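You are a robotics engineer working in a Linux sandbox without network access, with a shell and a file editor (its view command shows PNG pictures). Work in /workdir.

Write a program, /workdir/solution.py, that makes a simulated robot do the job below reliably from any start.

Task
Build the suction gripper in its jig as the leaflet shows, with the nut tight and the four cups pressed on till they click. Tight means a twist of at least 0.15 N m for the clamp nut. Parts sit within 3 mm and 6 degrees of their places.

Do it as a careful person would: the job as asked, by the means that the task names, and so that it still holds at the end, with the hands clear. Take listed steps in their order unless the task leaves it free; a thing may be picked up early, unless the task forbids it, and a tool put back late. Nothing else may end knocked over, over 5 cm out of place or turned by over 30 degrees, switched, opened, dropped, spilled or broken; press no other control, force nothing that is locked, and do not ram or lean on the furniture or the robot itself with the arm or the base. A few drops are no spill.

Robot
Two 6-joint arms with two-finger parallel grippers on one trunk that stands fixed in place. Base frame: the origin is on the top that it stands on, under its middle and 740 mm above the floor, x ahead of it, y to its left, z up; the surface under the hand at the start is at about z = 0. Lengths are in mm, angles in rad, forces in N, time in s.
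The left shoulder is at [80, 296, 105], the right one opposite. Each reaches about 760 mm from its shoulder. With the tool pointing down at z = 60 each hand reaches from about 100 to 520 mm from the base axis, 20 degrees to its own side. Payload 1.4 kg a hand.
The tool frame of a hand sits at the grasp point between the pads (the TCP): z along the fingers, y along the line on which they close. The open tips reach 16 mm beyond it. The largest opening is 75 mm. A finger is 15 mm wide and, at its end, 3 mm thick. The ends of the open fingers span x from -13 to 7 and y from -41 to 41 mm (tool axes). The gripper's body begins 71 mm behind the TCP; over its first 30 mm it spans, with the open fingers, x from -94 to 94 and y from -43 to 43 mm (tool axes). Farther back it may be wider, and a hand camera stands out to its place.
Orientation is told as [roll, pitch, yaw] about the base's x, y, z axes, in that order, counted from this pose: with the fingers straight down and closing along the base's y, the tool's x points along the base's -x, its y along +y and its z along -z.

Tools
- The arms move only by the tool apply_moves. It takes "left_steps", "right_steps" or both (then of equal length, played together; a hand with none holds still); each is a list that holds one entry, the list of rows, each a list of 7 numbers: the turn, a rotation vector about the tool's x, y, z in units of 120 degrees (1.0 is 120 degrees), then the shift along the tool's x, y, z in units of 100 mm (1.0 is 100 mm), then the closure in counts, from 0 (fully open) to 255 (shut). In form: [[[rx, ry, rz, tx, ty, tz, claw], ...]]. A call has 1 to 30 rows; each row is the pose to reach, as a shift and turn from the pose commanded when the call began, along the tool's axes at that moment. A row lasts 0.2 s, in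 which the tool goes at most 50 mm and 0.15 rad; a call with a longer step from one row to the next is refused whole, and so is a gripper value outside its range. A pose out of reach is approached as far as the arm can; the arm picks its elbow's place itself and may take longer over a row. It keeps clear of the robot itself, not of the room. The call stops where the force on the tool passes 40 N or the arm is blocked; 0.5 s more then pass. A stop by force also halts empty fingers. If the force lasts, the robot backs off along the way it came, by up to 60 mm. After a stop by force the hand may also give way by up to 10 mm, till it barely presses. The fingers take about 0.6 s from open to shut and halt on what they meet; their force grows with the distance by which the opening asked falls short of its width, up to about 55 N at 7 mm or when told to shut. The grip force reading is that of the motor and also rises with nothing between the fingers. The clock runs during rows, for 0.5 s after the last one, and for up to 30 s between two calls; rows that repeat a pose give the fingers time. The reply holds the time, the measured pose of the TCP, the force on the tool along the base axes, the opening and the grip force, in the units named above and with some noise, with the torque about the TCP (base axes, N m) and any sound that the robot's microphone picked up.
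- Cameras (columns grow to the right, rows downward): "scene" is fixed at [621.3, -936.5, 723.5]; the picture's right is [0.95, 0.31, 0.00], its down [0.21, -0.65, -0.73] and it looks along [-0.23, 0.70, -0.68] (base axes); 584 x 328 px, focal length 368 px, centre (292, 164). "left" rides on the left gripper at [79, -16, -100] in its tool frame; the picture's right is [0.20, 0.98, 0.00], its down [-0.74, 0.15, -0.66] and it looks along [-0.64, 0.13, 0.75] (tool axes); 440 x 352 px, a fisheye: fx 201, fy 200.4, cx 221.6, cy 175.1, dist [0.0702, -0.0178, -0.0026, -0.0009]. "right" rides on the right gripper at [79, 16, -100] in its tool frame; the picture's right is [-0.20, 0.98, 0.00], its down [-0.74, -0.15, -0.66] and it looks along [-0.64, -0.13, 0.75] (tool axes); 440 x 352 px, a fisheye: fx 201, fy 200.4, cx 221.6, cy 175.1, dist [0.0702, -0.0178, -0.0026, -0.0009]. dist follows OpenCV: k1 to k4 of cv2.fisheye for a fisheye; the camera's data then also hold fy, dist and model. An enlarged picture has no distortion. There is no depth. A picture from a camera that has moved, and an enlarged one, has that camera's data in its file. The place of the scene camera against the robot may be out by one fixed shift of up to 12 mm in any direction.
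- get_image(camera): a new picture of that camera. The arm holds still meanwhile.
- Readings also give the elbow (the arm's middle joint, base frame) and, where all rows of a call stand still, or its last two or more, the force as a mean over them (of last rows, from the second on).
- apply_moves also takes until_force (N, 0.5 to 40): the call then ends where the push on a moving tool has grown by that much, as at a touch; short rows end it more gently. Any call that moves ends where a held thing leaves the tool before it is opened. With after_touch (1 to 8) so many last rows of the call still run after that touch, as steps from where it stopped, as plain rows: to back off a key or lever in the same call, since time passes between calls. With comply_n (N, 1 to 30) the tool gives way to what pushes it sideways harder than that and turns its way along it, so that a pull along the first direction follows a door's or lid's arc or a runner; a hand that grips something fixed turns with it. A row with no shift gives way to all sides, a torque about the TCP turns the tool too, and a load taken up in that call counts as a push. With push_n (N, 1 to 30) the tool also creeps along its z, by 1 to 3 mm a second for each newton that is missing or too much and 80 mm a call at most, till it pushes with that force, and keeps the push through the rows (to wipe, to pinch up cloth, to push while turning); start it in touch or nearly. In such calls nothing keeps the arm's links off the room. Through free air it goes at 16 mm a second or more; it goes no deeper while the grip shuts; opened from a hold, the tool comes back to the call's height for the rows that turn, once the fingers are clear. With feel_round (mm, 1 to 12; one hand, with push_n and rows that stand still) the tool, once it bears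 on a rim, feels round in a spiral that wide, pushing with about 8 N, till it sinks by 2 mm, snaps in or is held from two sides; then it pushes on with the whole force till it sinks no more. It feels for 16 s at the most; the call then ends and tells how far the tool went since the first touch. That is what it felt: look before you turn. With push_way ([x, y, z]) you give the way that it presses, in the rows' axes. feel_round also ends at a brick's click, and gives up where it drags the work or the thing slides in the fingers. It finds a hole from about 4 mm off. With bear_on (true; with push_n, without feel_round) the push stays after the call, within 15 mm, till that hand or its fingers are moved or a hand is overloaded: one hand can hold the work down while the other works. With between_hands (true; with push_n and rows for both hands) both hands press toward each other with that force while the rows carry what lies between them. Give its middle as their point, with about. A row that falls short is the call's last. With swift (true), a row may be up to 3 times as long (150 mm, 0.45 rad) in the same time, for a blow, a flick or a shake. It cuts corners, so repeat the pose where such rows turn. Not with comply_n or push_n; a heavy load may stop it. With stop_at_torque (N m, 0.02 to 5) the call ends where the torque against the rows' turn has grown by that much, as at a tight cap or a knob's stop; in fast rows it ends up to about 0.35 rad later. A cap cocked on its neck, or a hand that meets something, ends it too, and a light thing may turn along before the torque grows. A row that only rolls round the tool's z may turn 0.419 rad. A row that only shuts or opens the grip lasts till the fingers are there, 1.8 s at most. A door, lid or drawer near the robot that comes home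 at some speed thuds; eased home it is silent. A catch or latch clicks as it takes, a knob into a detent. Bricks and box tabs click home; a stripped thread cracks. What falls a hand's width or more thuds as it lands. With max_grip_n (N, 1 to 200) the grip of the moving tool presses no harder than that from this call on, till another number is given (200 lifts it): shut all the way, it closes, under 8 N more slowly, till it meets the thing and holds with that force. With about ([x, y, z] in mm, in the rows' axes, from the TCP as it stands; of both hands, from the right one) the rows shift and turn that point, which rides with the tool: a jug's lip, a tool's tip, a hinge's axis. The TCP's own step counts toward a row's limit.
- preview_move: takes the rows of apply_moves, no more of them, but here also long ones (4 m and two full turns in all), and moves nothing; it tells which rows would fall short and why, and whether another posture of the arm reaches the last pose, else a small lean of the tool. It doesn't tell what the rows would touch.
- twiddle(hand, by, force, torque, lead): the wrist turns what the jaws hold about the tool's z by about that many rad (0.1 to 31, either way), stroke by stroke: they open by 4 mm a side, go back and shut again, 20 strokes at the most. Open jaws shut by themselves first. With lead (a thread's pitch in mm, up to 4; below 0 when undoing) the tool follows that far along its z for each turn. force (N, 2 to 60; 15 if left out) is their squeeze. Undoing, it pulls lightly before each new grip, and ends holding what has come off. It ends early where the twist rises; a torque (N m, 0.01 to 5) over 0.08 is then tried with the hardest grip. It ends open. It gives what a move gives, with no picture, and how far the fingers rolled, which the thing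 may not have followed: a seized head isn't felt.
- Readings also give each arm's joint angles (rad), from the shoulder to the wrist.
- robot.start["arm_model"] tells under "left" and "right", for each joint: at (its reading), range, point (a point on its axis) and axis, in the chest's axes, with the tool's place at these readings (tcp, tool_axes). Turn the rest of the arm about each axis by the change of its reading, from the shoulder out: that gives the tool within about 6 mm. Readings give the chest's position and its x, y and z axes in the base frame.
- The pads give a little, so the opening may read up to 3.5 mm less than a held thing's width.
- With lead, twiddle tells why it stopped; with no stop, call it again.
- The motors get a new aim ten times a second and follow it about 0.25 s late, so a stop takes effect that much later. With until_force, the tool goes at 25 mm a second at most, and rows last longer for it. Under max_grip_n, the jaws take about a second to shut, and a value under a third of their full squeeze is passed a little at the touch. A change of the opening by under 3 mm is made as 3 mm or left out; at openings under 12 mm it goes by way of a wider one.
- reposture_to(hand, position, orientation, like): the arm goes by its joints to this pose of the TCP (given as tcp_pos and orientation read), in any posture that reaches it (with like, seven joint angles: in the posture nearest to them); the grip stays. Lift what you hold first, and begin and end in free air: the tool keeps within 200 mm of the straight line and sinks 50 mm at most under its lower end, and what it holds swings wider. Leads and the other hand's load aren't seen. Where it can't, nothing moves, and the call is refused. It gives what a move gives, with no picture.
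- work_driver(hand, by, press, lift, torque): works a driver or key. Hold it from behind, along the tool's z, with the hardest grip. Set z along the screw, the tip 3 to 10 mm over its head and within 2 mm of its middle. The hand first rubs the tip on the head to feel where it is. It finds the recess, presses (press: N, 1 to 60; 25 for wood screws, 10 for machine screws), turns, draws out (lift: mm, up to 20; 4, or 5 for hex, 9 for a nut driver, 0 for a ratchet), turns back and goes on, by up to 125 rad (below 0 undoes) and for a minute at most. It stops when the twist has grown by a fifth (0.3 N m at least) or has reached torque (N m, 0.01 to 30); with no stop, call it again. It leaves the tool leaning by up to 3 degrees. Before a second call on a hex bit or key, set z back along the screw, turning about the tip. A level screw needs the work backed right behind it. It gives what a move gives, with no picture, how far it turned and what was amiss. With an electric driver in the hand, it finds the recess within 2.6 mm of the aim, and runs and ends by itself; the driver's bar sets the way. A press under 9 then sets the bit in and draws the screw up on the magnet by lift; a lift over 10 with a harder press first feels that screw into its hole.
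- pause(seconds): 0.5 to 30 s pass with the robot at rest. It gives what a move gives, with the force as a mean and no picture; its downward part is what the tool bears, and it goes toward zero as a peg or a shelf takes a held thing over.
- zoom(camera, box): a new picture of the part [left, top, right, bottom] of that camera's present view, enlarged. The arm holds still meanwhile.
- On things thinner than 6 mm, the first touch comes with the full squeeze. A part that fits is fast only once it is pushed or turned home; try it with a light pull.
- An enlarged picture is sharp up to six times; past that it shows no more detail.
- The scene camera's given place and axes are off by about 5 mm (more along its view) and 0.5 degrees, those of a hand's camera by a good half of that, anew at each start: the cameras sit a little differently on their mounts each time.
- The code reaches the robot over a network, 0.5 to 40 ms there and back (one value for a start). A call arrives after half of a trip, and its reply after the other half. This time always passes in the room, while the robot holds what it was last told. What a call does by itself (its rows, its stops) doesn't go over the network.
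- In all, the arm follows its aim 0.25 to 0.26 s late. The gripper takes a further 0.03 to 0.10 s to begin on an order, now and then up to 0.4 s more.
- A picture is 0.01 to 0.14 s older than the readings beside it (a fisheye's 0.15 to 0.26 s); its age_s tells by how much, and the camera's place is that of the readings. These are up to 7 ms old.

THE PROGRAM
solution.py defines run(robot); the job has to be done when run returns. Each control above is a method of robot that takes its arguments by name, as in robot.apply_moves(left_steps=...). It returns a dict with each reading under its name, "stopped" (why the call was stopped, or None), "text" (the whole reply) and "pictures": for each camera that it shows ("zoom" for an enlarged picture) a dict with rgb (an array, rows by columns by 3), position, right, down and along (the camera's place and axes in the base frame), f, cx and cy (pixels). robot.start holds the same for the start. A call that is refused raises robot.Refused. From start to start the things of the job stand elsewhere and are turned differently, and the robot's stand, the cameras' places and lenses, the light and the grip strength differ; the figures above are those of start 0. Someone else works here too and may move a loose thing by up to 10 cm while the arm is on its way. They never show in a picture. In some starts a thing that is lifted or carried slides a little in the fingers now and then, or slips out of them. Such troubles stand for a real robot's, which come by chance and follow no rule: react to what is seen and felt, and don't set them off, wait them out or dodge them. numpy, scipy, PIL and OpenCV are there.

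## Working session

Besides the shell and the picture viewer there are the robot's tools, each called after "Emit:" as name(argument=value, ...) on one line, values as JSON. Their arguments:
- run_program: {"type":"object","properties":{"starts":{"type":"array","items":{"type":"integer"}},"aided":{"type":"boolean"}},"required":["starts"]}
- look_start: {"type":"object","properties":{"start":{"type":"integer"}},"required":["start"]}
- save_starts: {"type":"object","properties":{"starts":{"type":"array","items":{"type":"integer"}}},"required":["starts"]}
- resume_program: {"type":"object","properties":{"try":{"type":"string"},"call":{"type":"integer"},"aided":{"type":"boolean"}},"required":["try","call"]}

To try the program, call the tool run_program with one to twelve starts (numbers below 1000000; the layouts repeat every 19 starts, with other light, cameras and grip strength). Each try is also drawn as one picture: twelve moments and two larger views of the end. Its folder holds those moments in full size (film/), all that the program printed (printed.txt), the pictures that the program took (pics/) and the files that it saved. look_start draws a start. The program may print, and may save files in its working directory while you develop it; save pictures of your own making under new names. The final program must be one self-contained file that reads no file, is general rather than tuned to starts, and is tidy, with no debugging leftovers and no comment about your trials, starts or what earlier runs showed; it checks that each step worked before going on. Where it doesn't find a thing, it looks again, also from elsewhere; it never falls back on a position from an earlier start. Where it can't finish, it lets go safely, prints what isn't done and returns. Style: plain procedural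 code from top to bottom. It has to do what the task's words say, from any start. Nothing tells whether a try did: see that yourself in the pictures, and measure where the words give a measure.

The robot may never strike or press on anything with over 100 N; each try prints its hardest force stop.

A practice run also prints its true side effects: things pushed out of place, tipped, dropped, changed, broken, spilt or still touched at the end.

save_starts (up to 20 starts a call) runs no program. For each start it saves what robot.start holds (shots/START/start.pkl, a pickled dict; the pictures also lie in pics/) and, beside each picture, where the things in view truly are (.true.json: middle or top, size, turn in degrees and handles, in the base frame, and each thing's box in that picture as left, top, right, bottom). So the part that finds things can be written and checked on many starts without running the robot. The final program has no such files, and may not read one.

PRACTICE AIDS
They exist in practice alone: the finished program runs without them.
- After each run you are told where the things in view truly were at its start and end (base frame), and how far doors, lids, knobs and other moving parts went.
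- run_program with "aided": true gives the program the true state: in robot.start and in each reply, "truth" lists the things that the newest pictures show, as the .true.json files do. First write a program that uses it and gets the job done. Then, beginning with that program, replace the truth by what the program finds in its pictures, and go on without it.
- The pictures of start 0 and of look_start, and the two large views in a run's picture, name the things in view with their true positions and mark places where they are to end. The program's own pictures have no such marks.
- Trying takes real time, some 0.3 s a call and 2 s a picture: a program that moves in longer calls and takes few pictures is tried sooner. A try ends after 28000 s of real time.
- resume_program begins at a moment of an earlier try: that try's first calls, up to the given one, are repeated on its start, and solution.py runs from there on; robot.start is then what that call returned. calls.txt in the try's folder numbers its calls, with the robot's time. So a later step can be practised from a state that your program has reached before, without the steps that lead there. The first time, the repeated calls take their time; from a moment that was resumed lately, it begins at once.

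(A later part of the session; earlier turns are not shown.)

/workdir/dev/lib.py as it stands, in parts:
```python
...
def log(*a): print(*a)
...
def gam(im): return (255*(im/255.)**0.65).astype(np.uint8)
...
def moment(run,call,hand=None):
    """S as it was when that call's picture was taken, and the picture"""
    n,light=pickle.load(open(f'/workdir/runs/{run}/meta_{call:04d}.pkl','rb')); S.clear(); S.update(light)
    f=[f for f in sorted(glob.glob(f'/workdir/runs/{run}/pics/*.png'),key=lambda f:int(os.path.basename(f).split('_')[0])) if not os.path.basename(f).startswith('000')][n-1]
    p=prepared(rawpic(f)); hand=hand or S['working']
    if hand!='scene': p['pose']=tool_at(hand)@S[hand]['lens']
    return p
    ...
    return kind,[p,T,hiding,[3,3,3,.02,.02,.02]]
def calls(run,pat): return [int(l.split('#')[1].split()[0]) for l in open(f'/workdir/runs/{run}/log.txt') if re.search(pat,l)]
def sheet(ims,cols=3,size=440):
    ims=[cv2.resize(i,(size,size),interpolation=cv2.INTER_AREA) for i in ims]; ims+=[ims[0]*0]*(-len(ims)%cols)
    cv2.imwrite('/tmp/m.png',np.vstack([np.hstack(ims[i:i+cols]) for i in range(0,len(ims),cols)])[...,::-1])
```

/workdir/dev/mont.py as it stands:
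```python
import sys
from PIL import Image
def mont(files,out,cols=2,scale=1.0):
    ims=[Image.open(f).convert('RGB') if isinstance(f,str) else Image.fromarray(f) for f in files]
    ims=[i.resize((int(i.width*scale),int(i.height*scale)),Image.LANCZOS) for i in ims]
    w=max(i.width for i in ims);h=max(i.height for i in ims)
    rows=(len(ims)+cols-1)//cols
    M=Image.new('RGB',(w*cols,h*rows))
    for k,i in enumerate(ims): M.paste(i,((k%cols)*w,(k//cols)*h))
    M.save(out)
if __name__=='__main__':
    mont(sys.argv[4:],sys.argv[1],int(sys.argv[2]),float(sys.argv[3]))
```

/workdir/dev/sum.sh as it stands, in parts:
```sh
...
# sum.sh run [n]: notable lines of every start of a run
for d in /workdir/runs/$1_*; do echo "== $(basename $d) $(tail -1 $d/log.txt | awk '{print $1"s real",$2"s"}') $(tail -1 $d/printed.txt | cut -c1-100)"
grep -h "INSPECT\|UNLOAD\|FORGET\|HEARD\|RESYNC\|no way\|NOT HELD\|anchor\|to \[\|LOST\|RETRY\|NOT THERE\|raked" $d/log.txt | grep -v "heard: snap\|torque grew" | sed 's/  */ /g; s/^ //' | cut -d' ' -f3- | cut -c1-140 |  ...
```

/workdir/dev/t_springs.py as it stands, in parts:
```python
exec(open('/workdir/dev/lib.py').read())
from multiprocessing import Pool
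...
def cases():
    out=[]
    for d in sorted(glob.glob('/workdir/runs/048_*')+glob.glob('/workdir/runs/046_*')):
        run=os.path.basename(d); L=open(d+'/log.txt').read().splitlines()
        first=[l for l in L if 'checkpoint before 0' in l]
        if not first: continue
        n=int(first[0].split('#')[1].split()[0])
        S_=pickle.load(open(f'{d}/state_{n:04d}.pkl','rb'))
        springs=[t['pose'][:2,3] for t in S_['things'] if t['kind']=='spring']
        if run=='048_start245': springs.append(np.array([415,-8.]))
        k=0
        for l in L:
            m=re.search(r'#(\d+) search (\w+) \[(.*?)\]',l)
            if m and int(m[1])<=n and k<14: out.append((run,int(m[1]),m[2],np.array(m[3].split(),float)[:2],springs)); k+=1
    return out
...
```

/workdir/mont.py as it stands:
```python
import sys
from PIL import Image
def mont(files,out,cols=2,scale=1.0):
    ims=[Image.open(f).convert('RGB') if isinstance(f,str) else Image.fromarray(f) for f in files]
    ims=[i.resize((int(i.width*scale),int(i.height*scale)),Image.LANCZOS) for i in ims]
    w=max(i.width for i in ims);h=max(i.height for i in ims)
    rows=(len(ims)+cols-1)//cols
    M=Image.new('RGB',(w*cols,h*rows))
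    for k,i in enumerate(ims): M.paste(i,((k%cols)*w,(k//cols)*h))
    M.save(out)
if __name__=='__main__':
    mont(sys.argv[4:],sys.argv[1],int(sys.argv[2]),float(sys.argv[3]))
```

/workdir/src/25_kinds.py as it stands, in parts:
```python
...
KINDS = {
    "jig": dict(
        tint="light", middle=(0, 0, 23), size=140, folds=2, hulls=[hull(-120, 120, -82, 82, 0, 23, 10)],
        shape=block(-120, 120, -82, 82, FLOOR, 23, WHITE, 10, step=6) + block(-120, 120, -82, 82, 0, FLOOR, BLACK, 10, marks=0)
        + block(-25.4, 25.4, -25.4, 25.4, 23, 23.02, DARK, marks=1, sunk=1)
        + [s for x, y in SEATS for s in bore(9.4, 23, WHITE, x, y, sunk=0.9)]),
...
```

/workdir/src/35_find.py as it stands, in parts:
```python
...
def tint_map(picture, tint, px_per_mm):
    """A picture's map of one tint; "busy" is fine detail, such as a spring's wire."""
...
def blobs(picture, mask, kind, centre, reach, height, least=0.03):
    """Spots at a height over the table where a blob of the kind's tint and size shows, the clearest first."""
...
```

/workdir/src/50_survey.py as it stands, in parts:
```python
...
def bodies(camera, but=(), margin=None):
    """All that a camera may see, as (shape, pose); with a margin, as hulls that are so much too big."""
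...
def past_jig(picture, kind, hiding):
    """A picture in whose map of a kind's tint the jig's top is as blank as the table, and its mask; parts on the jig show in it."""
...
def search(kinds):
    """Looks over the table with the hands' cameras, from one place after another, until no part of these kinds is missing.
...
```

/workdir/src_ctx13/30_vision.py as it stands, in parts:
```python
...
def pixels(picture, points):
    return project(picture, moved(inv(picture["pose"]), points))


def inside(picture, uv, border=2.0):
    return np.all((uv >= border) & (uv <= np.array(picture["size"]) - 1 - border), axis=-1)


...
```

Emit:
run_program(starts=[226,227,229,230,233,236,241,249])

```text
start 226: the program ran to its end; ended at 1200 s after 538 calls; force stops 0; side effects: none; picture: runs/049_start226/film.png
truly, at the start (base frame, mm): square hub middle [201.0, -40.0, 35.0], turned 69.0 degrees; long arm middle [324.0, 6.0, 8.0], turned -40.0 degrees; short arm middle [345.0, -442.0, 11.0], turned -107.0 degrees; vacuum ejector middle [487.0, -413.0, 11.0], turned -152.0 degrees; cup stem middle [285.0, -63.0, 36.0], turned -65.0 degrees; coil spring middle [415.0, -3.0, 12.0], turned -96.0 degrees; cup stem middle [127.0, 84.0, 36.0], turned -66.0 degrees; coil spring middle [50.0, 91.0, 12.0], turned 84.0 degrees; cup stem middle [174.0, -241.0, 36.0], turned -29.0 degrees; coil spring middle [260.0, 153.0, 12.0], turned -96.0 degrees; cup stem middle [164.0, 62.0, 36.0], turned 97.0 degrees; coil spring middle [59.0, 144.0, 12.0], turned 60.0 degrees; clamp nut middle [278.0, -323.0, 9.0], turned -50.0 degrees; suction cup middle [604.0, -389.0, 16.0], turned 147.0 degrees; suction cup middle [716.0, -501.0, 16.0], turned 44.0 degrees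; suction cup middle [701.0, -382.0, 16.0], turned -10.0 degrees
truly, at the end (base frame, mm): square hub middle [364.0, -202.0, 45.0], turned 44.0 degrees; long arm middle [364.0, -202.0, 40.0], turned -45.0 degrees; short arm middle [364.0, -202.0, 43.0], turned -45.0 degrees; vacuum ejector middle [367.0, -205.0, 59.0], turned -45.0 degrees; cup stem middle [321.0, -244.0, 46.0], turned -148.0 degrees; coil spring middle [415.0, -3.0, 12.0], turned -96.0 degrees; cup stem middle [297.0, -134.0, 46.0], turned -112.0 degrees; coil spring middle [50.0, 91.0, 12.0], turned 84.0 degrees; cup stem middle [406.0, -159.0, 46.0], turned 17.0 degrees; coil spring middle [260.0, 153.0, 12.0], turned -96.0 degrees; cup stem middle [431.0, -269.0, 46.0], turned 23.0 degrees; coil spring middle [59.0, 144.0, 12.0], turned 60.0 degrees; clamp nut middle [364.0, -202.0, 79.0], turned -73.0 degrees; suction cup middle [604.0, -389.0, 16.0], turned 147.0 degrees; suction cup middle [716.0, -501.0, 16.0], turned 44.0 degrees; suction cup middle [701.0, -382.0, 16.0], turned -10.0 degrees
The gripper is built.

start 227: the program ran to its end; ended at 1583 s after 536 calls; force stops 0; side effects: none; picture: runs/049_start227/film.png
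truly, at the start (base frame, mm): square hub middle [216.0, 66.0, 35.0], turned 2.0 degrees; long arm middle [282.0, 237.0, 8.0], turned 137.0 degrees; short arm middle [502.0, -162.0, 11.0], turned 54.0 degrees; vacuum ejector middle [483.0, -343.0, 11.0], turned 57.0 degrees; cup stem middle [215.0, 178.0, 36.0], turned 35.0 degrees; coil spring middle [260.0, -37.0, 12.0], turned -24.0 degrees; cup stem middle [160.0, -216.0, 36.0], turned 19.0 degrees; coil spring middle [315.0, 18.0, 12.0], turned -64.0 degrees; cup stem middle [378.0, -18.0, 36.0], turned 94.0 degrees; coil spring middle [116.0, -135.0, 12.0], turned 111.0 degrees; cup stem middle [397.0, 125.0, 36.0], turned 8.0 degrees; coil spring middle [173.0, 169.0, 12.0], turned 63.0 degrees; clamp nut middle [616.0, -550.0, 9.0], turned -153.0 degrees; suction cup middle [318.0, -433.0, 16.0], turned -44.0 degrees; suction cup middle [519.0, -502.0, 16.0], turned -80.0 degrees; suction cup middle [746.0, -449.0, 16.0], turned 2.0 degrees
truly, at the end (base frame, mm): square hub middle [364.0, -202.0, 45.0], turned -45.0 degrees; long arm middle [363.0, -201.0, 40.0], turned -45.0 degrees; short arm middle [364.0, -202.0, 43.0], turned 135.0 degrees; vacuum ejector middle [299.0, -207.0, 34.0], turned 63.0 degrees; cup stem middle [431.0, -269.0, 46.0], turned -38.0 degrees; coil spring middle [258.0, -36.0, 12.0], turned -21.0 degrees; cup stem middle [406.0, -159.0, 46.0], turned 48.0 degrees; coil spring middle [315.0, 18.0, 12.0], turned -64.0 degrees; cup stem middle [321.0, -244.0, 46.0], turned 87.0 degrees; coil spring middle [116.0, -135.0, 12.0], turned 111.0 degrees; cup stem middle [297.0, -134.0, 46.0], turned -36.0 degrees; coil spring middle [173.0, 169.0, 12.0], turned 63.0 degrees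; clamp nut middle [616.0, -550.0, 9.0], turned -153.0 degrees; suction cup middle [318.0, -433.0, 16.0], turned -44.0 degrees; suction cup middle [519.0, -502.0, 16.0], turned -80.0 degrees; suction cup middle [746.0, -449.0, 16.0], turned 2.0 degrees
Not done: these parts are not in place: ejector, nut

start 229: the program ran to its end; ended at 892 s after 205 calls; force stops 0; side effects: none; picture: runs/049_start229/film.png
truly, at the start (base frame, mm): square hub middle [433.0, 12.0, 35.0], turned -41.0 degrees; long arm middle [233.0, 181.0, 8.0], turned 146.0 degrees; short arm middle [542.0, -113.0, 11.0], turned 57.0 degrees; vacuum ejector middle [495.0, -273.0, 11.0], turned 164.0 degrees; cup stem middle [32.0, 177.0, 36.0], turned -116.0 degrees; coil spring middle [121.0, -147.0, 12.0], turned -56.0 degrees; cup stem middle [43.0, 82.0, 36.0], turned -29.0 degrees; coil spring middle [113.0, -42.0, 12.0], turned -71.0 degrees; cup stem middle [238.0, 70.0, 36.0], turned 1.0 degrees; coil spring middle [74.0, 43.0, 12.0], turned 64.0 degrees; cup stem middle [398.0, 115.0, 36.0], turned 178.0 degrees; coil spring middle [-21.0, 82.0, 12.0], turned -82.0 degrees; clamp nut middle [648.0, -466.0, 9.0], turned -66.0 degrees; suction cup middle [604.0, -246.0, 16.0], turned -30.0 degrees; suction cup middle [403.0, -358.0, 16.0], turned 66.0 degrees; suction cup middle [574.0, -420.0, 16.0], turned 55.0 degrees
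truly, at the end (base frame, mm): square hub middle [275.0, -125.0, 58.0], turned -58.0 degrees; long arm middle [233.0, 181.0, 8.0], turned 146.0 degrees; short arm middle [542.0, -113.0, 11.0], turned 57.0 degrees; vacuum ejector middle [495.0, -273.0, 11.0], turned 164.0 degrees; cup stem middle [32.0, 177.0, 36.0], turned -116.0 degrees; coil spring middle [121.0, -147.0, 12.0], turned -56.0 degrees; cup stem middle [43.0, 82.0, 36.0], turned -29.0 degrees; coil spring middle [113.0, -42.0, 12.0], turned -71.0 degrees; cup stem middle [238.0, 70.0, 36.0], turned 1.0 degrees; coil spring middle [74.0, 43.0, 12.0], turned 64.0 degrees; cup stem middle [398.0, 115.0, 36.0], turned 178.0 degrees; coil spring middle [-21.0, 82.0, 12.0], turned -82.0 degrees; clamp nut middle [648.0, -466.0, 9.0], turned -66.0 degrees; suction cup middle [604.0, -246.0, 16.0], turned -30.0 degrees; suction cup middle [403.0, -358.0, 16.0], turned 66.0 degrees; suction cup middle [574.0, -420.0, 16.0], turned 55.0 degrees
Not done: these parts are not in place: hub, stem, stem, stem, stem, long arm, short arm, ejector, nut

start 230: the program ran to its end; ended at 1184 s after 403 calls; force stops 0; side effects: none; picture: runs/049_start230/film.png
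truly, at the start (base frame, mm): square hub middle [137.0, 34.0, 35.0], turned 156.0 degrees; long arm middle [360.0, -17.0, 8.0], turned 129.0 degrees; short arm middle [587.0, -213.0, 11.0], turned 38.0 degrees; vacuum ejector middle [548.0, -635.0, 11.0], turned -54.0 degrees; cup stem middle [234.0, -120.0, 36.0], turned -99.0 degrees; coil spring middle [186.0, 186.0, 12.0], turned -145.0 degrees; cup stem middle [188.0, -40.0, 36.0], turned -26.0 degrees; coil spring middle [248.0, 89.0, 12.0], turned -150.0 degrees; cup stem middle [95.0, -150.0, 36.0], turned -8.0 degrees; coil spring middle [236.0, -66.0, 12.0], turned 47.0 degrees; cup stem middle [180.0, -229.0, 36.0], turned 63.0 degrees; coil spring middle [76.0, 90.0, 12.0], turned -106.0 degrees; clamp nut middle [608.0, -439.0, 9.0], turned 77.0 degrees; suction cup middle [415.0, -458.0, 16.0], turned -145.0 degrees; suction cup middle [482.0, -150.0, 16.0], turned -51.0 degrees; suction cup middle [588.0, -307.0, 16.0], turned -113.0 degrees
truly, at the end (base frame, mm): square hub middle [364.0, -201.0, 45.0], turned 135.0 degrees; long arm middle [363.0, -201.0, 40.0], turned -45.0 degrees; short arm middle [239.0, -230.0, 28.0], turned 4.0 degrees; vacuum ejector middle [548.0, -635.0, 11.0], turned -54.0 degrees; cup stem middle [297.0, -134.0, 46.0], turned -99.0 degrees; coil spring middle [186.0, 186.0, 12.0], turned -145.0 degrees; cup stem middle [322.0, -244.0, 46.0], turned -70.0 degrees; coil spring middle [248.0, 89.0, 12.0], turned -150.0 degrees; cup stem middle [431.0, -269.0, 46.0], turned -53.0 degrees; coil spring middle [236.0, -66.0, 12.0], turned 47.0 degrees; cup stem middle [407.0, -159.0, 46.0], turned 94.0 degrees; coil spring middle [76.0, 90.0, 12.0], turned -106.0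 degrees; clamp nut middle [608.0, -439.0, 9.0], turned 77.0 degrees; suction cup middle [415.0, -458.0, 16.0], turned -145.0 degrees; suction cup middle [482.0, -150.0, 16.0], turned -51.0 degrees; suction cup middle [588.0, -307.0, 16.0], turned -113.0 degrees
Not done: these parts are not in place: short arm, ejector, nut

start 233: the program ran to its end; ended at 1326 s after 260 calls; force stops 0; side effects: none; picture: runs/049_start233/film.png
truly, at the start (base frame, mm): square hub middle [242.0, -79.0, 35.0], turned 36.0 degrees; long arm middle [228.0, 193.0, 8.0], turned -24.0 degrees; short arm middle [573.0, -230.0, 11.0], turned 48.0 degrees; vacuum ejector middle [539.0, -520.0, 11.0], turned -144.0 degrees; cup stem middle [61.0, 64.0, 36.0], turned 33.0 degrees; coil spring middle [343.0, 46.0, 12.0], turned 31.0 degrees; cup stem middle [18.0, 110.0, 36.0], turned 72.0 degrees; coil spring middle [181.0, -290.0, 12.0], turned -92.0 degrees; cup stem middle [120.0, 31.0, 36.0], turned -56.0 degrees; coil spring middle [202.0, -35.0, 12.0], turned -102.0 degrees; cup stem middle [261.0, 21.0, 36.0], turned 95.0 degrees; coil spring middle [394.0, -14.0, 12.0], turned 159.0 degrees; clamp nut middle [554.0, -306.0, 9.0], turned 96.0 degrees; suction cup middle [460.0, -85.0, 16.0], turned 9.0 degrees; suction cup middle [437.0, -462.0, 16.0], turned 148.0 degrees; suction cup middle [681.0, -374.0, 16.0], turned 67.0 degrees
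truly, at the end (base frame, mm): square hub middle [484.0, -64.0, 39.0], turned -158.0 degrees; long arm middle [228.0, 193.0, 8.0], turned -24.0 degrees; short arm middle [254.0, -65.0, 11.0], turned 135.0 degrees; vacuum ejector middle [539.0, -520.0, 11.0], turned -144.0 degrees; cup stem middle [61.0, 64.0, 36.0], turned 33.0 degrees; coil spring middle [343.0, 46.0, 12.0], turned 31.0 degrees; cup stem middle [18.0, 110.0, 36.0], turned 72.0 degrees; coil spring middle [181.0, -290.0, 12.0], turned -92.0 degrees; cup stem middle [120.0, 31.0, 36.0], turned -56.0 degrees; coil spring middle [202.0, -35.0, 12.0], turned -102.0 degrees; cup stem middle [261.0, 21.0, 36.0], turned 95.0 degrees; coil spring middle [372.0, -404.0, 12.0], turned 105.0 degrees; clamp nut middle [554.0, -306.0, 9.0], turned 96.0 degrees; suction cup middle [481.0, -79.0, 16.0], turned -58.0 degrees; suction cup middle [437.0, -462.0, 16.0], turned 148.0 degrees; suction cup middle [681.0, -374.0, 16.0], turned 67.0 degrees
Not done: these parts are not in place: hub, stem, stem, stem, stem, long arm, short arm, ejector, nut

start 236: the program ran to its end; ended at 1503 s after 279 calls; force stops 0; side effects: none; picture: runs/049_start236/film.png
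truly, at the start (base frame, mm): square hub middle [112.0, 18.0, 35.0], turned -126.0 degrees; long arm middle [302.0, 68.0, 8.0], turned -25.0 degrees; short arm middle [602.0, -207.0, 11.0], turned -141.0 degrees; vacuum ejector middle [278.0, -434.0, 11.0], turned -86.0 degrees; cup stem middle [294.0, -43.0, 36.0], turned 82.0 degrees; coil spring middle [431.0, -57.0, 12.0], turned -155.0 degrees; cup stem middle [146.0, -114.0, 36.0], turned 66.0 degrees; coil spring middle [167.0, -18.0, 12.0], turned -104.0 degrees; cup stem middle [208.0, -234.0, 36.0], turned 162.0 degrees; coil spring middle [16.0, 72.0, 12.0], turned 46.0 degrees; cup stem middle [289.0, 234.0, 36.0], turned 176.0 degrees; coil spring middle [195.0, 34.0, 12.0], turned 9.0 degrees; suction cup middle [493.0, -81.0, 16.0], turned 101.0 degrees; suction cup middle [473.0, -477.0, 16.0], turned 140.0 degrees; suction cup middle [677.0, -548.0, 16.0], turned 23.0 degrees; suction cup middle [494.0, -320.0, 16.0], turned -13.0 degrees
truly, at the end (base frame, mm): square hub middle [298.0, -46.0, 43.0], turned -146.0 degrees; long arm middle [302.0, 68.0, 8.0], turned -25.0 degrees; short arm middle [602.0, -207.0, 11.0], turned -141.0 degrees; vacuum ejector middle [278.0, -434.0, 11.0], turned -86.0 degrees; cup stem middle [282.0, 18.0, 8.0], turned -60.0 degrees; coil spring middle [431.0, -57.0, 12.0], turned -155.0 degrees; cup stem middle [146.0, -114.0, 36.0], turned 66.0 degrees; coil spring middle [167.0, -18.0, 12.0], turned -104.0 degrees; cup stem middle [208.0, -234.0, 36.0], turned 162.0 degrees; coil spring middle [16.0, 72.0, 12.0], turned 46.0 degrees; cup stem middle [289.0, 234.0, 36.0], turned 176.0 degrees; coil spring middle [195.0, 34.0, 12.0], turned 9.0 degrees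; clamp nut middle [526.0, -428.0, 9.0], turned 64.0 degrees; suction cup middle [493.0, -81.0, 16.0], turned 101.0 degrees; suction cup middle [473.0, -477.0, 16.0], turned 140.0 degrees; suction cup middle [677.0, -548.0, 16.0], turned 23.0 degrees
Not done: these parts are not in place: hub, stem, stem, stem, stem, long arm, short arm, ejector, nut

start 241: the program ran to its end; ended at 1988 s after 362 calls; force stops 0; side effects: none; picture: runs/049_start241/film.png
truly, at the start (base frame, mm): square hub middle [442.0, -67.0, 35.0], turned -25.0 degrees; long arm middle [280.0, -332.0, 8.0], turned 133.0 degrees; short arm middle [610.0, -298.0, 11.0], turned 134.0 degrees; vacuum ejector middle [413.0, -422.0, 11.0], turned -133.0 degrees; cup stem middle [370.0, 8.0, 36.0], turned 48.0 degrees; coil spring middle [478.0, -117.0, 12.0], turned 129.0 degrees; cup stem middle [211.0, 175.0, 36.0], turned 42.0 degrees; coil spring middle [321.0, 35.0, 12.0], turned 125.0 degrees; cup stem middle [303.0, -37.0, 36.0], turned -83.0 degrees; coil spring middle [106.0, -94.0, 12.0], turned -150.0 degrees; cup stem middle [248.0, 65.0, 36.0], turned 23.0 degrees; coil spring middle [381.0, -29.0, 12.0], turned -134.0 degrees; clamp nut middle [544.0, -576.0, 9.0], turned -125.0 degrees; suction cup middle [524.0, -164.0, 16.0], turned -170.0 degrees; suction cup middle [515.0, -460.0, 16.0], turned -57.0 degrees; suction cup middle [488.0, -387.0, 16.0], turned -3.0 degrees
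truly, at the end (base frame, mm): square hub middle [334.0, -252.0, 58.0], turned -47.0 degrees; long arm middle [280.0, -332.0, 8.0], turned 133.0 degrees; short arm middle [610.0, -298.0, 11.0], turned 134.0 degrees; vacuum ejector middle [413.0, -422.0, 11.0], turned -133.0 degrees; cup stem middle [370.0, 8.0, 36.0], turned 48.0 degrees; coil spring middle [478.0, -117.0, 12.0], turned 129.0 degrees; cup stem middle [211.0, 175.0, 36.0], turned 42.0 degrees; coil spring middle [321.0, 35.0, 12.0], turned 125.0 degrees; cup stem middle [303.0, -37.0, 36.0], turned -83.0 degrees; coil spring middle [106.0, -94.0, 12.0], turned -150.0 degrees; cup stem middle [248.0, 65.0, 36.0], turned 23.0 degrees; coil spring middle [381.0, -29.0, 12.0], turned -134.0 degrees; clamp nut middle [544.0, -576.0, 9.0], turned -125.0 degrees; suction cup middle [524.0, -164.0, 16.0], turned -170.0 degrees; suction cup middle [515.0, -460.0, 16.0], turned -57.0 degrees; suction cup middle [488.0, -387.0, 16.0], turned -3.0 degrees
Not done: these parts are not in place: hub, stem, stem, stem, stem, long arm, short arm, ejector, nut

start 249: the program ran to its end; ended at 1174 s after 512 calls; force stops 0; side effects: none; picture: runs/049_start249/film.png
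truly, at the start (base frame, mm): square hub middle [137.0, 34.0, 35.0], turned 156.0 degrees; long arm middle [360.0, -17.0, 8.0], turned 129.0 degrees; short arm middle [587.0, -213.0, 11.0], turned 38.0 degrees; vacuum ejector middle [548.0, -635.0, 11.0], turned -54.0 degrees; cup stem middle [234.0, -120.0, 36.0], turned -99.0 degrees; coil spring middle [186.0, 186.0, 12.0], turned -145.0 degrees; cup stem middle [188.0, -40.0, 36.0], turned -26.0 degrees; coil spring middle [248.0, 89.0, 12.0], turned -150.0 degrees; cup stem middle [95.0, -150.0, 36.0], turned -8.0 degrees; coil spring middle [236.0, -66.0, 12.0], turned 47.0 degrees; cup stem middle [180.0, -229.0, 36.0], turned 63.0 degrees; coil spring middle [76.0, 90.0, 12.0], turned -106.0 degrees; clamp nut middle [608.0, -439.0, 9.0], turned 77.0 degrees; suction cup middle [415.0, -458.0, 16.0], turned -145.0 degrees; suction cup middle [482.0, -150.0, 16.0], turned -51.0 degrees; suction cup middle [588.0, -307.0, 16.0], turned -113.0 degrees
truly, at the end (base frame, mm): square hub middle [364.0, -202.0, 45.0], turned 135.0 degrees; long arm middle [364.0, -202.0, 40.0], turned -45.0 degrees; short arm middle [364.0, -202.0, 43.0], turned 135.0 degrees; vacuum ejector middle [367.0, -205.0, 59.0], turned -45.0 degrees; cup stem middle [297.0, -134.0, 46.0], turned -99.0 degrees; coil spring middle [186.0, 186.0, 12.0], turned -145.0 degrees; cup stem middle [321.0, -244.0, 46.0], turned -66.0 degrees; coil spring middle [248.0, 89.0, 12.0], turned -150.0 degrees; cup stem middle [431.0, -269.0, 46.0], turned -36.0 degrees; coil spring middle [284.0, 19.0, 12.0], turned 26.0 degrees; cup stem middle [406.0, -159.0, 46.0], turned 93.0 degrees; coil spring middle [76.0, 90.0, 12.0], turned -106.0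 degrees; clamp nut middle [364.0, -202.0, 79.0], turned -84.0 degrees; suction cup middle [415.0, -458.0, 16.0], turned -145.0 degrees; suction cup middle [482.0, -150.0, 16.0], turned -51.0 degrees; suction cup middle [588.0, -307.0, 16.0], turned -113.0 degrees
The gripper is built.
```

```bash
cd /workdir; for s in 226 227 229 230 233 236 241 249; do echo "== $s"; grep -h "DROP\|PERCHED\| add \| plan \|FORGET\|NOT \|SECOND\|HEARD\|rake" runs/049_start$s/log.txt | awk '/DROP/{p=1} p' | grep -v "to None" | sed 's/  */ /g; s/\[ /[/g; s/^ //' | cut -d' ' -f3- | sed -E 's/([0-9])\.[0-9]+/\1/g' | cut -c1-70 | head -12 | tr '\n' ';'; echo; done
```

```text
== 226
#105 DROP hub [259 -242 164] [53 119];#106 HEARD heard: thud;#108 FORGET hub [252 -242 242];#112 add hub [265 -251 0. ] 19;#181 DROP stem [234 -131 166. ] [150 61];#182 HEARD heard: thud;#184 FORGET stem [234 -136 242 ];#247 add stem [228 -107 11] 111;#247 plan stem [228 -107] right cost 4 tilt 34 to [227 113. ] FALLEN 9;#278 DROP stem [442 -275 138 ] [-97 11];#281 FORGET stem [438 -268 215];#285 PERCHED stem [436 -282 38] 0;
== 227
#162 DROP stem [298 -110 159] [111 -18];#163 HEARD heard: thud;#165 FORGET stem [276 -103 235];#223 add stem [277 -49 11] 86;#223 plan stem [277 -49] right cost 6 tilt 18 to [60 137] FALLEN 96 ->;#256 DROP stem [198 -172 165] [139 94];#257 HEARD heard: thud;#259 FORGET stem [191 -181 240];#263 add stem [184 -186 11] -130;#263 plan stem [184 -186] left cost 11 tilt 26 to [147 115] FALLEN 96 ;#286 plan stem [146 118] left cost 5 tilt 34 to [104 -40] FALLEN 96 ->;#336 plan long arm [286 236] left cost 7 tilt 12 to [126 40];
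== 229
#81 DROP hub [287 -133 153] [15 53];#82 HEARD heard: thud;#84 FORGET hub [287 -132 229];
== 230
#234 DROP long arm [406 -92 128] [49 -94];#237 FORGET long arm [419 -80 214];#241 PERCHED long arm [416. -109 34] 7;#241 add long arm [414 -110 22] -128;#280 DROP short arm [256 -230 143 ] [52 101];#281 HEARD heard: thud;#283 FORGET short arm [222 -239 225];#305 PERCHED short arm [249 -230 44] 8;#305 add short arm [248 -229 32 ] 90;#308 PERCHED short arm [246 -229 31] 5;#313 SECOND LOOK FAILED short arm;#318 PERCHED short arm [240 -229 28] 11;
== 233
#92 DROP hub [406 -108 127] [27 -91];#93 HEARD heard: thud;#95 FORGET hub [404 -116 203];#163 PERCHED hub [477 -38 34] 80;#163 add hub [470 -17 30] -67;#163 plan hub [470 -17] no grip;#163 plan hub [470 -17] right cost 1 tilt 29 to [511 -370] FALLEN 90 -;#163 plan cup [456 -71] right cost 5 tilt 36 to [371 -553];#169 plan hub [470 -17] no grip;#169 plan hub [470 -17] right cost 2 tilt 37 to [97 -107] FALLEN 90 ->;#169 plan cup [466 -74] no grip;#169 plan spring [392 -0] right cost 0 tilt 12 to [372 -388 ];
== 236
#90 DROP hub [294 -70 132] [135 -50];#93 FORGET hub [293 -70 212 ];#146 add hub [206 -545 24 ] -134;#146 plan hub [206 -545] right cost 1 tilt 40 to [155 176] FALLEN 90 -;#151 FORGET hub [206 -545 24 ];
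== 241
#89 DROP hub [340 -235 149] [-20 53];#90 HEARD heard: thud;#92 FORGET hub [336 -233 225 ];#157 PERCHED hub [375 -308 50] 123;#157 add hub [357 -310 62 ] 24;#157 plan hub [357 -310] right cost 11 tilt 26 to [131 64] FALLEN 114 ;#160 FORGET hub [357 -310 62 ];#228 PERCHED hub [110 247 102] 128;#228 add hub [93 250 115] -1;#228 plan hub [93 250] left cost 10 tilt 47 to [174 -105] FALLEN 114 -;#233 FORGET hub [93 250 115];
== 249
#216 DROP long arm [250 -157 167] [109 66];#217 HEARD heard: thud;#219 FORGET long arm [242 -135 254];#223 PERCHED long arm [240 -146 35] 10;#223 add long arm [238 -146 23] -88;#226 FORGET long arm [238 -146 23];#229 PERCHED long arm [241 -146 42] 14;#229 add long arm [242 -148 31] 95;#232 PERCHED long arm [240 -146 33] 14;#270 DROP short arm [318 -98 150] [104 -25];#271 HEARD heard: thud;#273 FORGET short arm [290 -86 236];
```

```bash
cd /workdir && cat > /tmp/a.py <<'EOF'
exec(open('/workdir/dev/lib.py').read())
ims=[]
for run,kind,mid in (('049_start229','hub',(275,-125,45)),('049_start241','hub',(334,-252,45)),('049_start236','hub',(298,-46,35)),('049_start227','ejector',(299,-207,34))):
    L=open(f'/workdir/runs/{run}/log.txt').read().splitlines(); i=max(k for k,l in enumerate(L) if 'DROP' in l)
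    ss=[re.search(r'#(\d+) search (\w+) \[(.*?)\]',l) for l in L[i:] if ' search ' in l]
    n=0
    for m in ss[:6]:
        c=int(m[1]); p=moment(run,c,m[2]); wide=bodies(m[2],margin=2); v,mask=past_jig(p,kind,wide); uv=pixels(p,np.array(mid,float))
        if not inside(p,uv,20) or n>0: continue
        n+=1
        B=blobs(v,mask,kind,np.array(m[3].split(),float)[:2],260,30,0.12); print(run,c,B[:5].round().tolist())
        t=tint_map(v,KINDS[kind]['tint'],1); g=np.median(t[mask>0]); im=np.uint8(np.dstack([np.clip((t-g)*255+60,0,255)*mask]*2+[(1-mask)*120]))
        for i,b in enumerate(B[:5]): cv2.putText(im,str(i),tuple(pixels(p,b).astype(int)),0,.6,(255,0,0),2)
        ims+=[gam(p['rgb']),im]
sheet(ims,4,300)
EOF
python3 /tmp/a.py
```

```text
049_start229 87 [[261.0, -145.0, 30.0], [357.0, -91.0, 30.0]]
049_start241 95 [[352.0, -243.0, 30.0], [28.0, -207.0, 30.0], [28.0, -357.0, 30.0], [154.0, -501.0, 30.0]]
049_start236 96 [[302.0, -63.0, 30.0], [128.0, -219.0, 30.0]]
049_start227 431 [[87.0, -296.0, 30.0], [315.0, -236.0, 30.0], [387.0, -248.0, 30.0], [393.0, -158.0, 30.0]]
```

View /tmp/m.png

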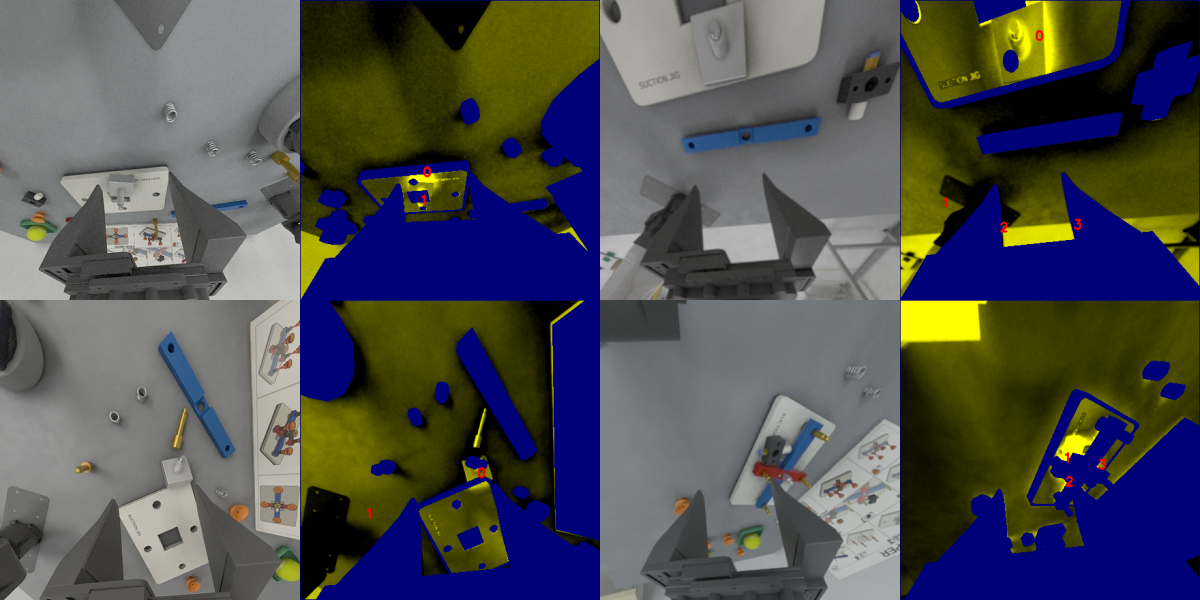

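```bash
cd /workdir && for a in "229 88" "241 96" "236 97" "227 433"; do set -- $a; echo "== $a"; grep "#$2 " runs/049_start$1/log.txt | sed 's/  */ /g; s/\[ /[/g; s/^ //' | cut -d' ' -f4- | sed -E 's/([0-9]{2})\.[0-9]+/\1/g' | sed -n '2,5p;10p' | cut -c1-80; done; python3 dev/mont.py /tmp/m.png 4 0.68 runs/049_start229/v0088*.jpg runs/049_start241/v0096*.jpg runs/049_start236/v0097*.jpg runs/049_start227/v0433*.jpg
```

```text
== 229 88
perch hub 0.91 0.24 31 [227 -170 49] 119 17 20
perch hub 0.89 0.16 23 [247 -165 26] 118 2 -2
perch hub 0.88 0.22 34 [242 -164 35 ] 112 -1 5
perch hub 0.87 0.27 34 [235 -158 40] 104 1 9
perched? hub 0.11 5 vs 0.32 16
== 241 96
perch hub 0.68 0.09 19 [131 -236 108] 99 5 75
perch hub 0.67 0.11 19 [114 -229 96] 93 1 71
perch hub 0.65 0.07 13 [116 -229 103] 95 1 74
perch hub 0.61 0.03 6 [89 -226 86] 114 -19 57
perched? hub 0.31 21 vs 0.11 2
== 236 97
perch hub 0.51 0.3 32 [302 -47 4.18] 161 -19 -41
perch hub 0.45 0.21 33 [281 -54 56] 109 -4 29
perch hub 0.44 0.12 17 [280 -52 56] 109 -4 30
perch hub 0.44 0.07 10 [299 -64 36] 122 -1 8
perched? hub 0.29 13 vs 0.3 13
== 227 433
perch ejector 0.67 0.23 50 [279 -223 60] 6 12 44
perch ejector 0.67 0.3 58 [291 -216 44] 25 2 20
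perch ejector 0.65 0.19 41 [277 -228 62 ] 23 11 39
perch ejector 0.65 0.27 50 [276 -227 62] 13 12 44
perched? ejector 0.18 2 vs 0.3 18
```

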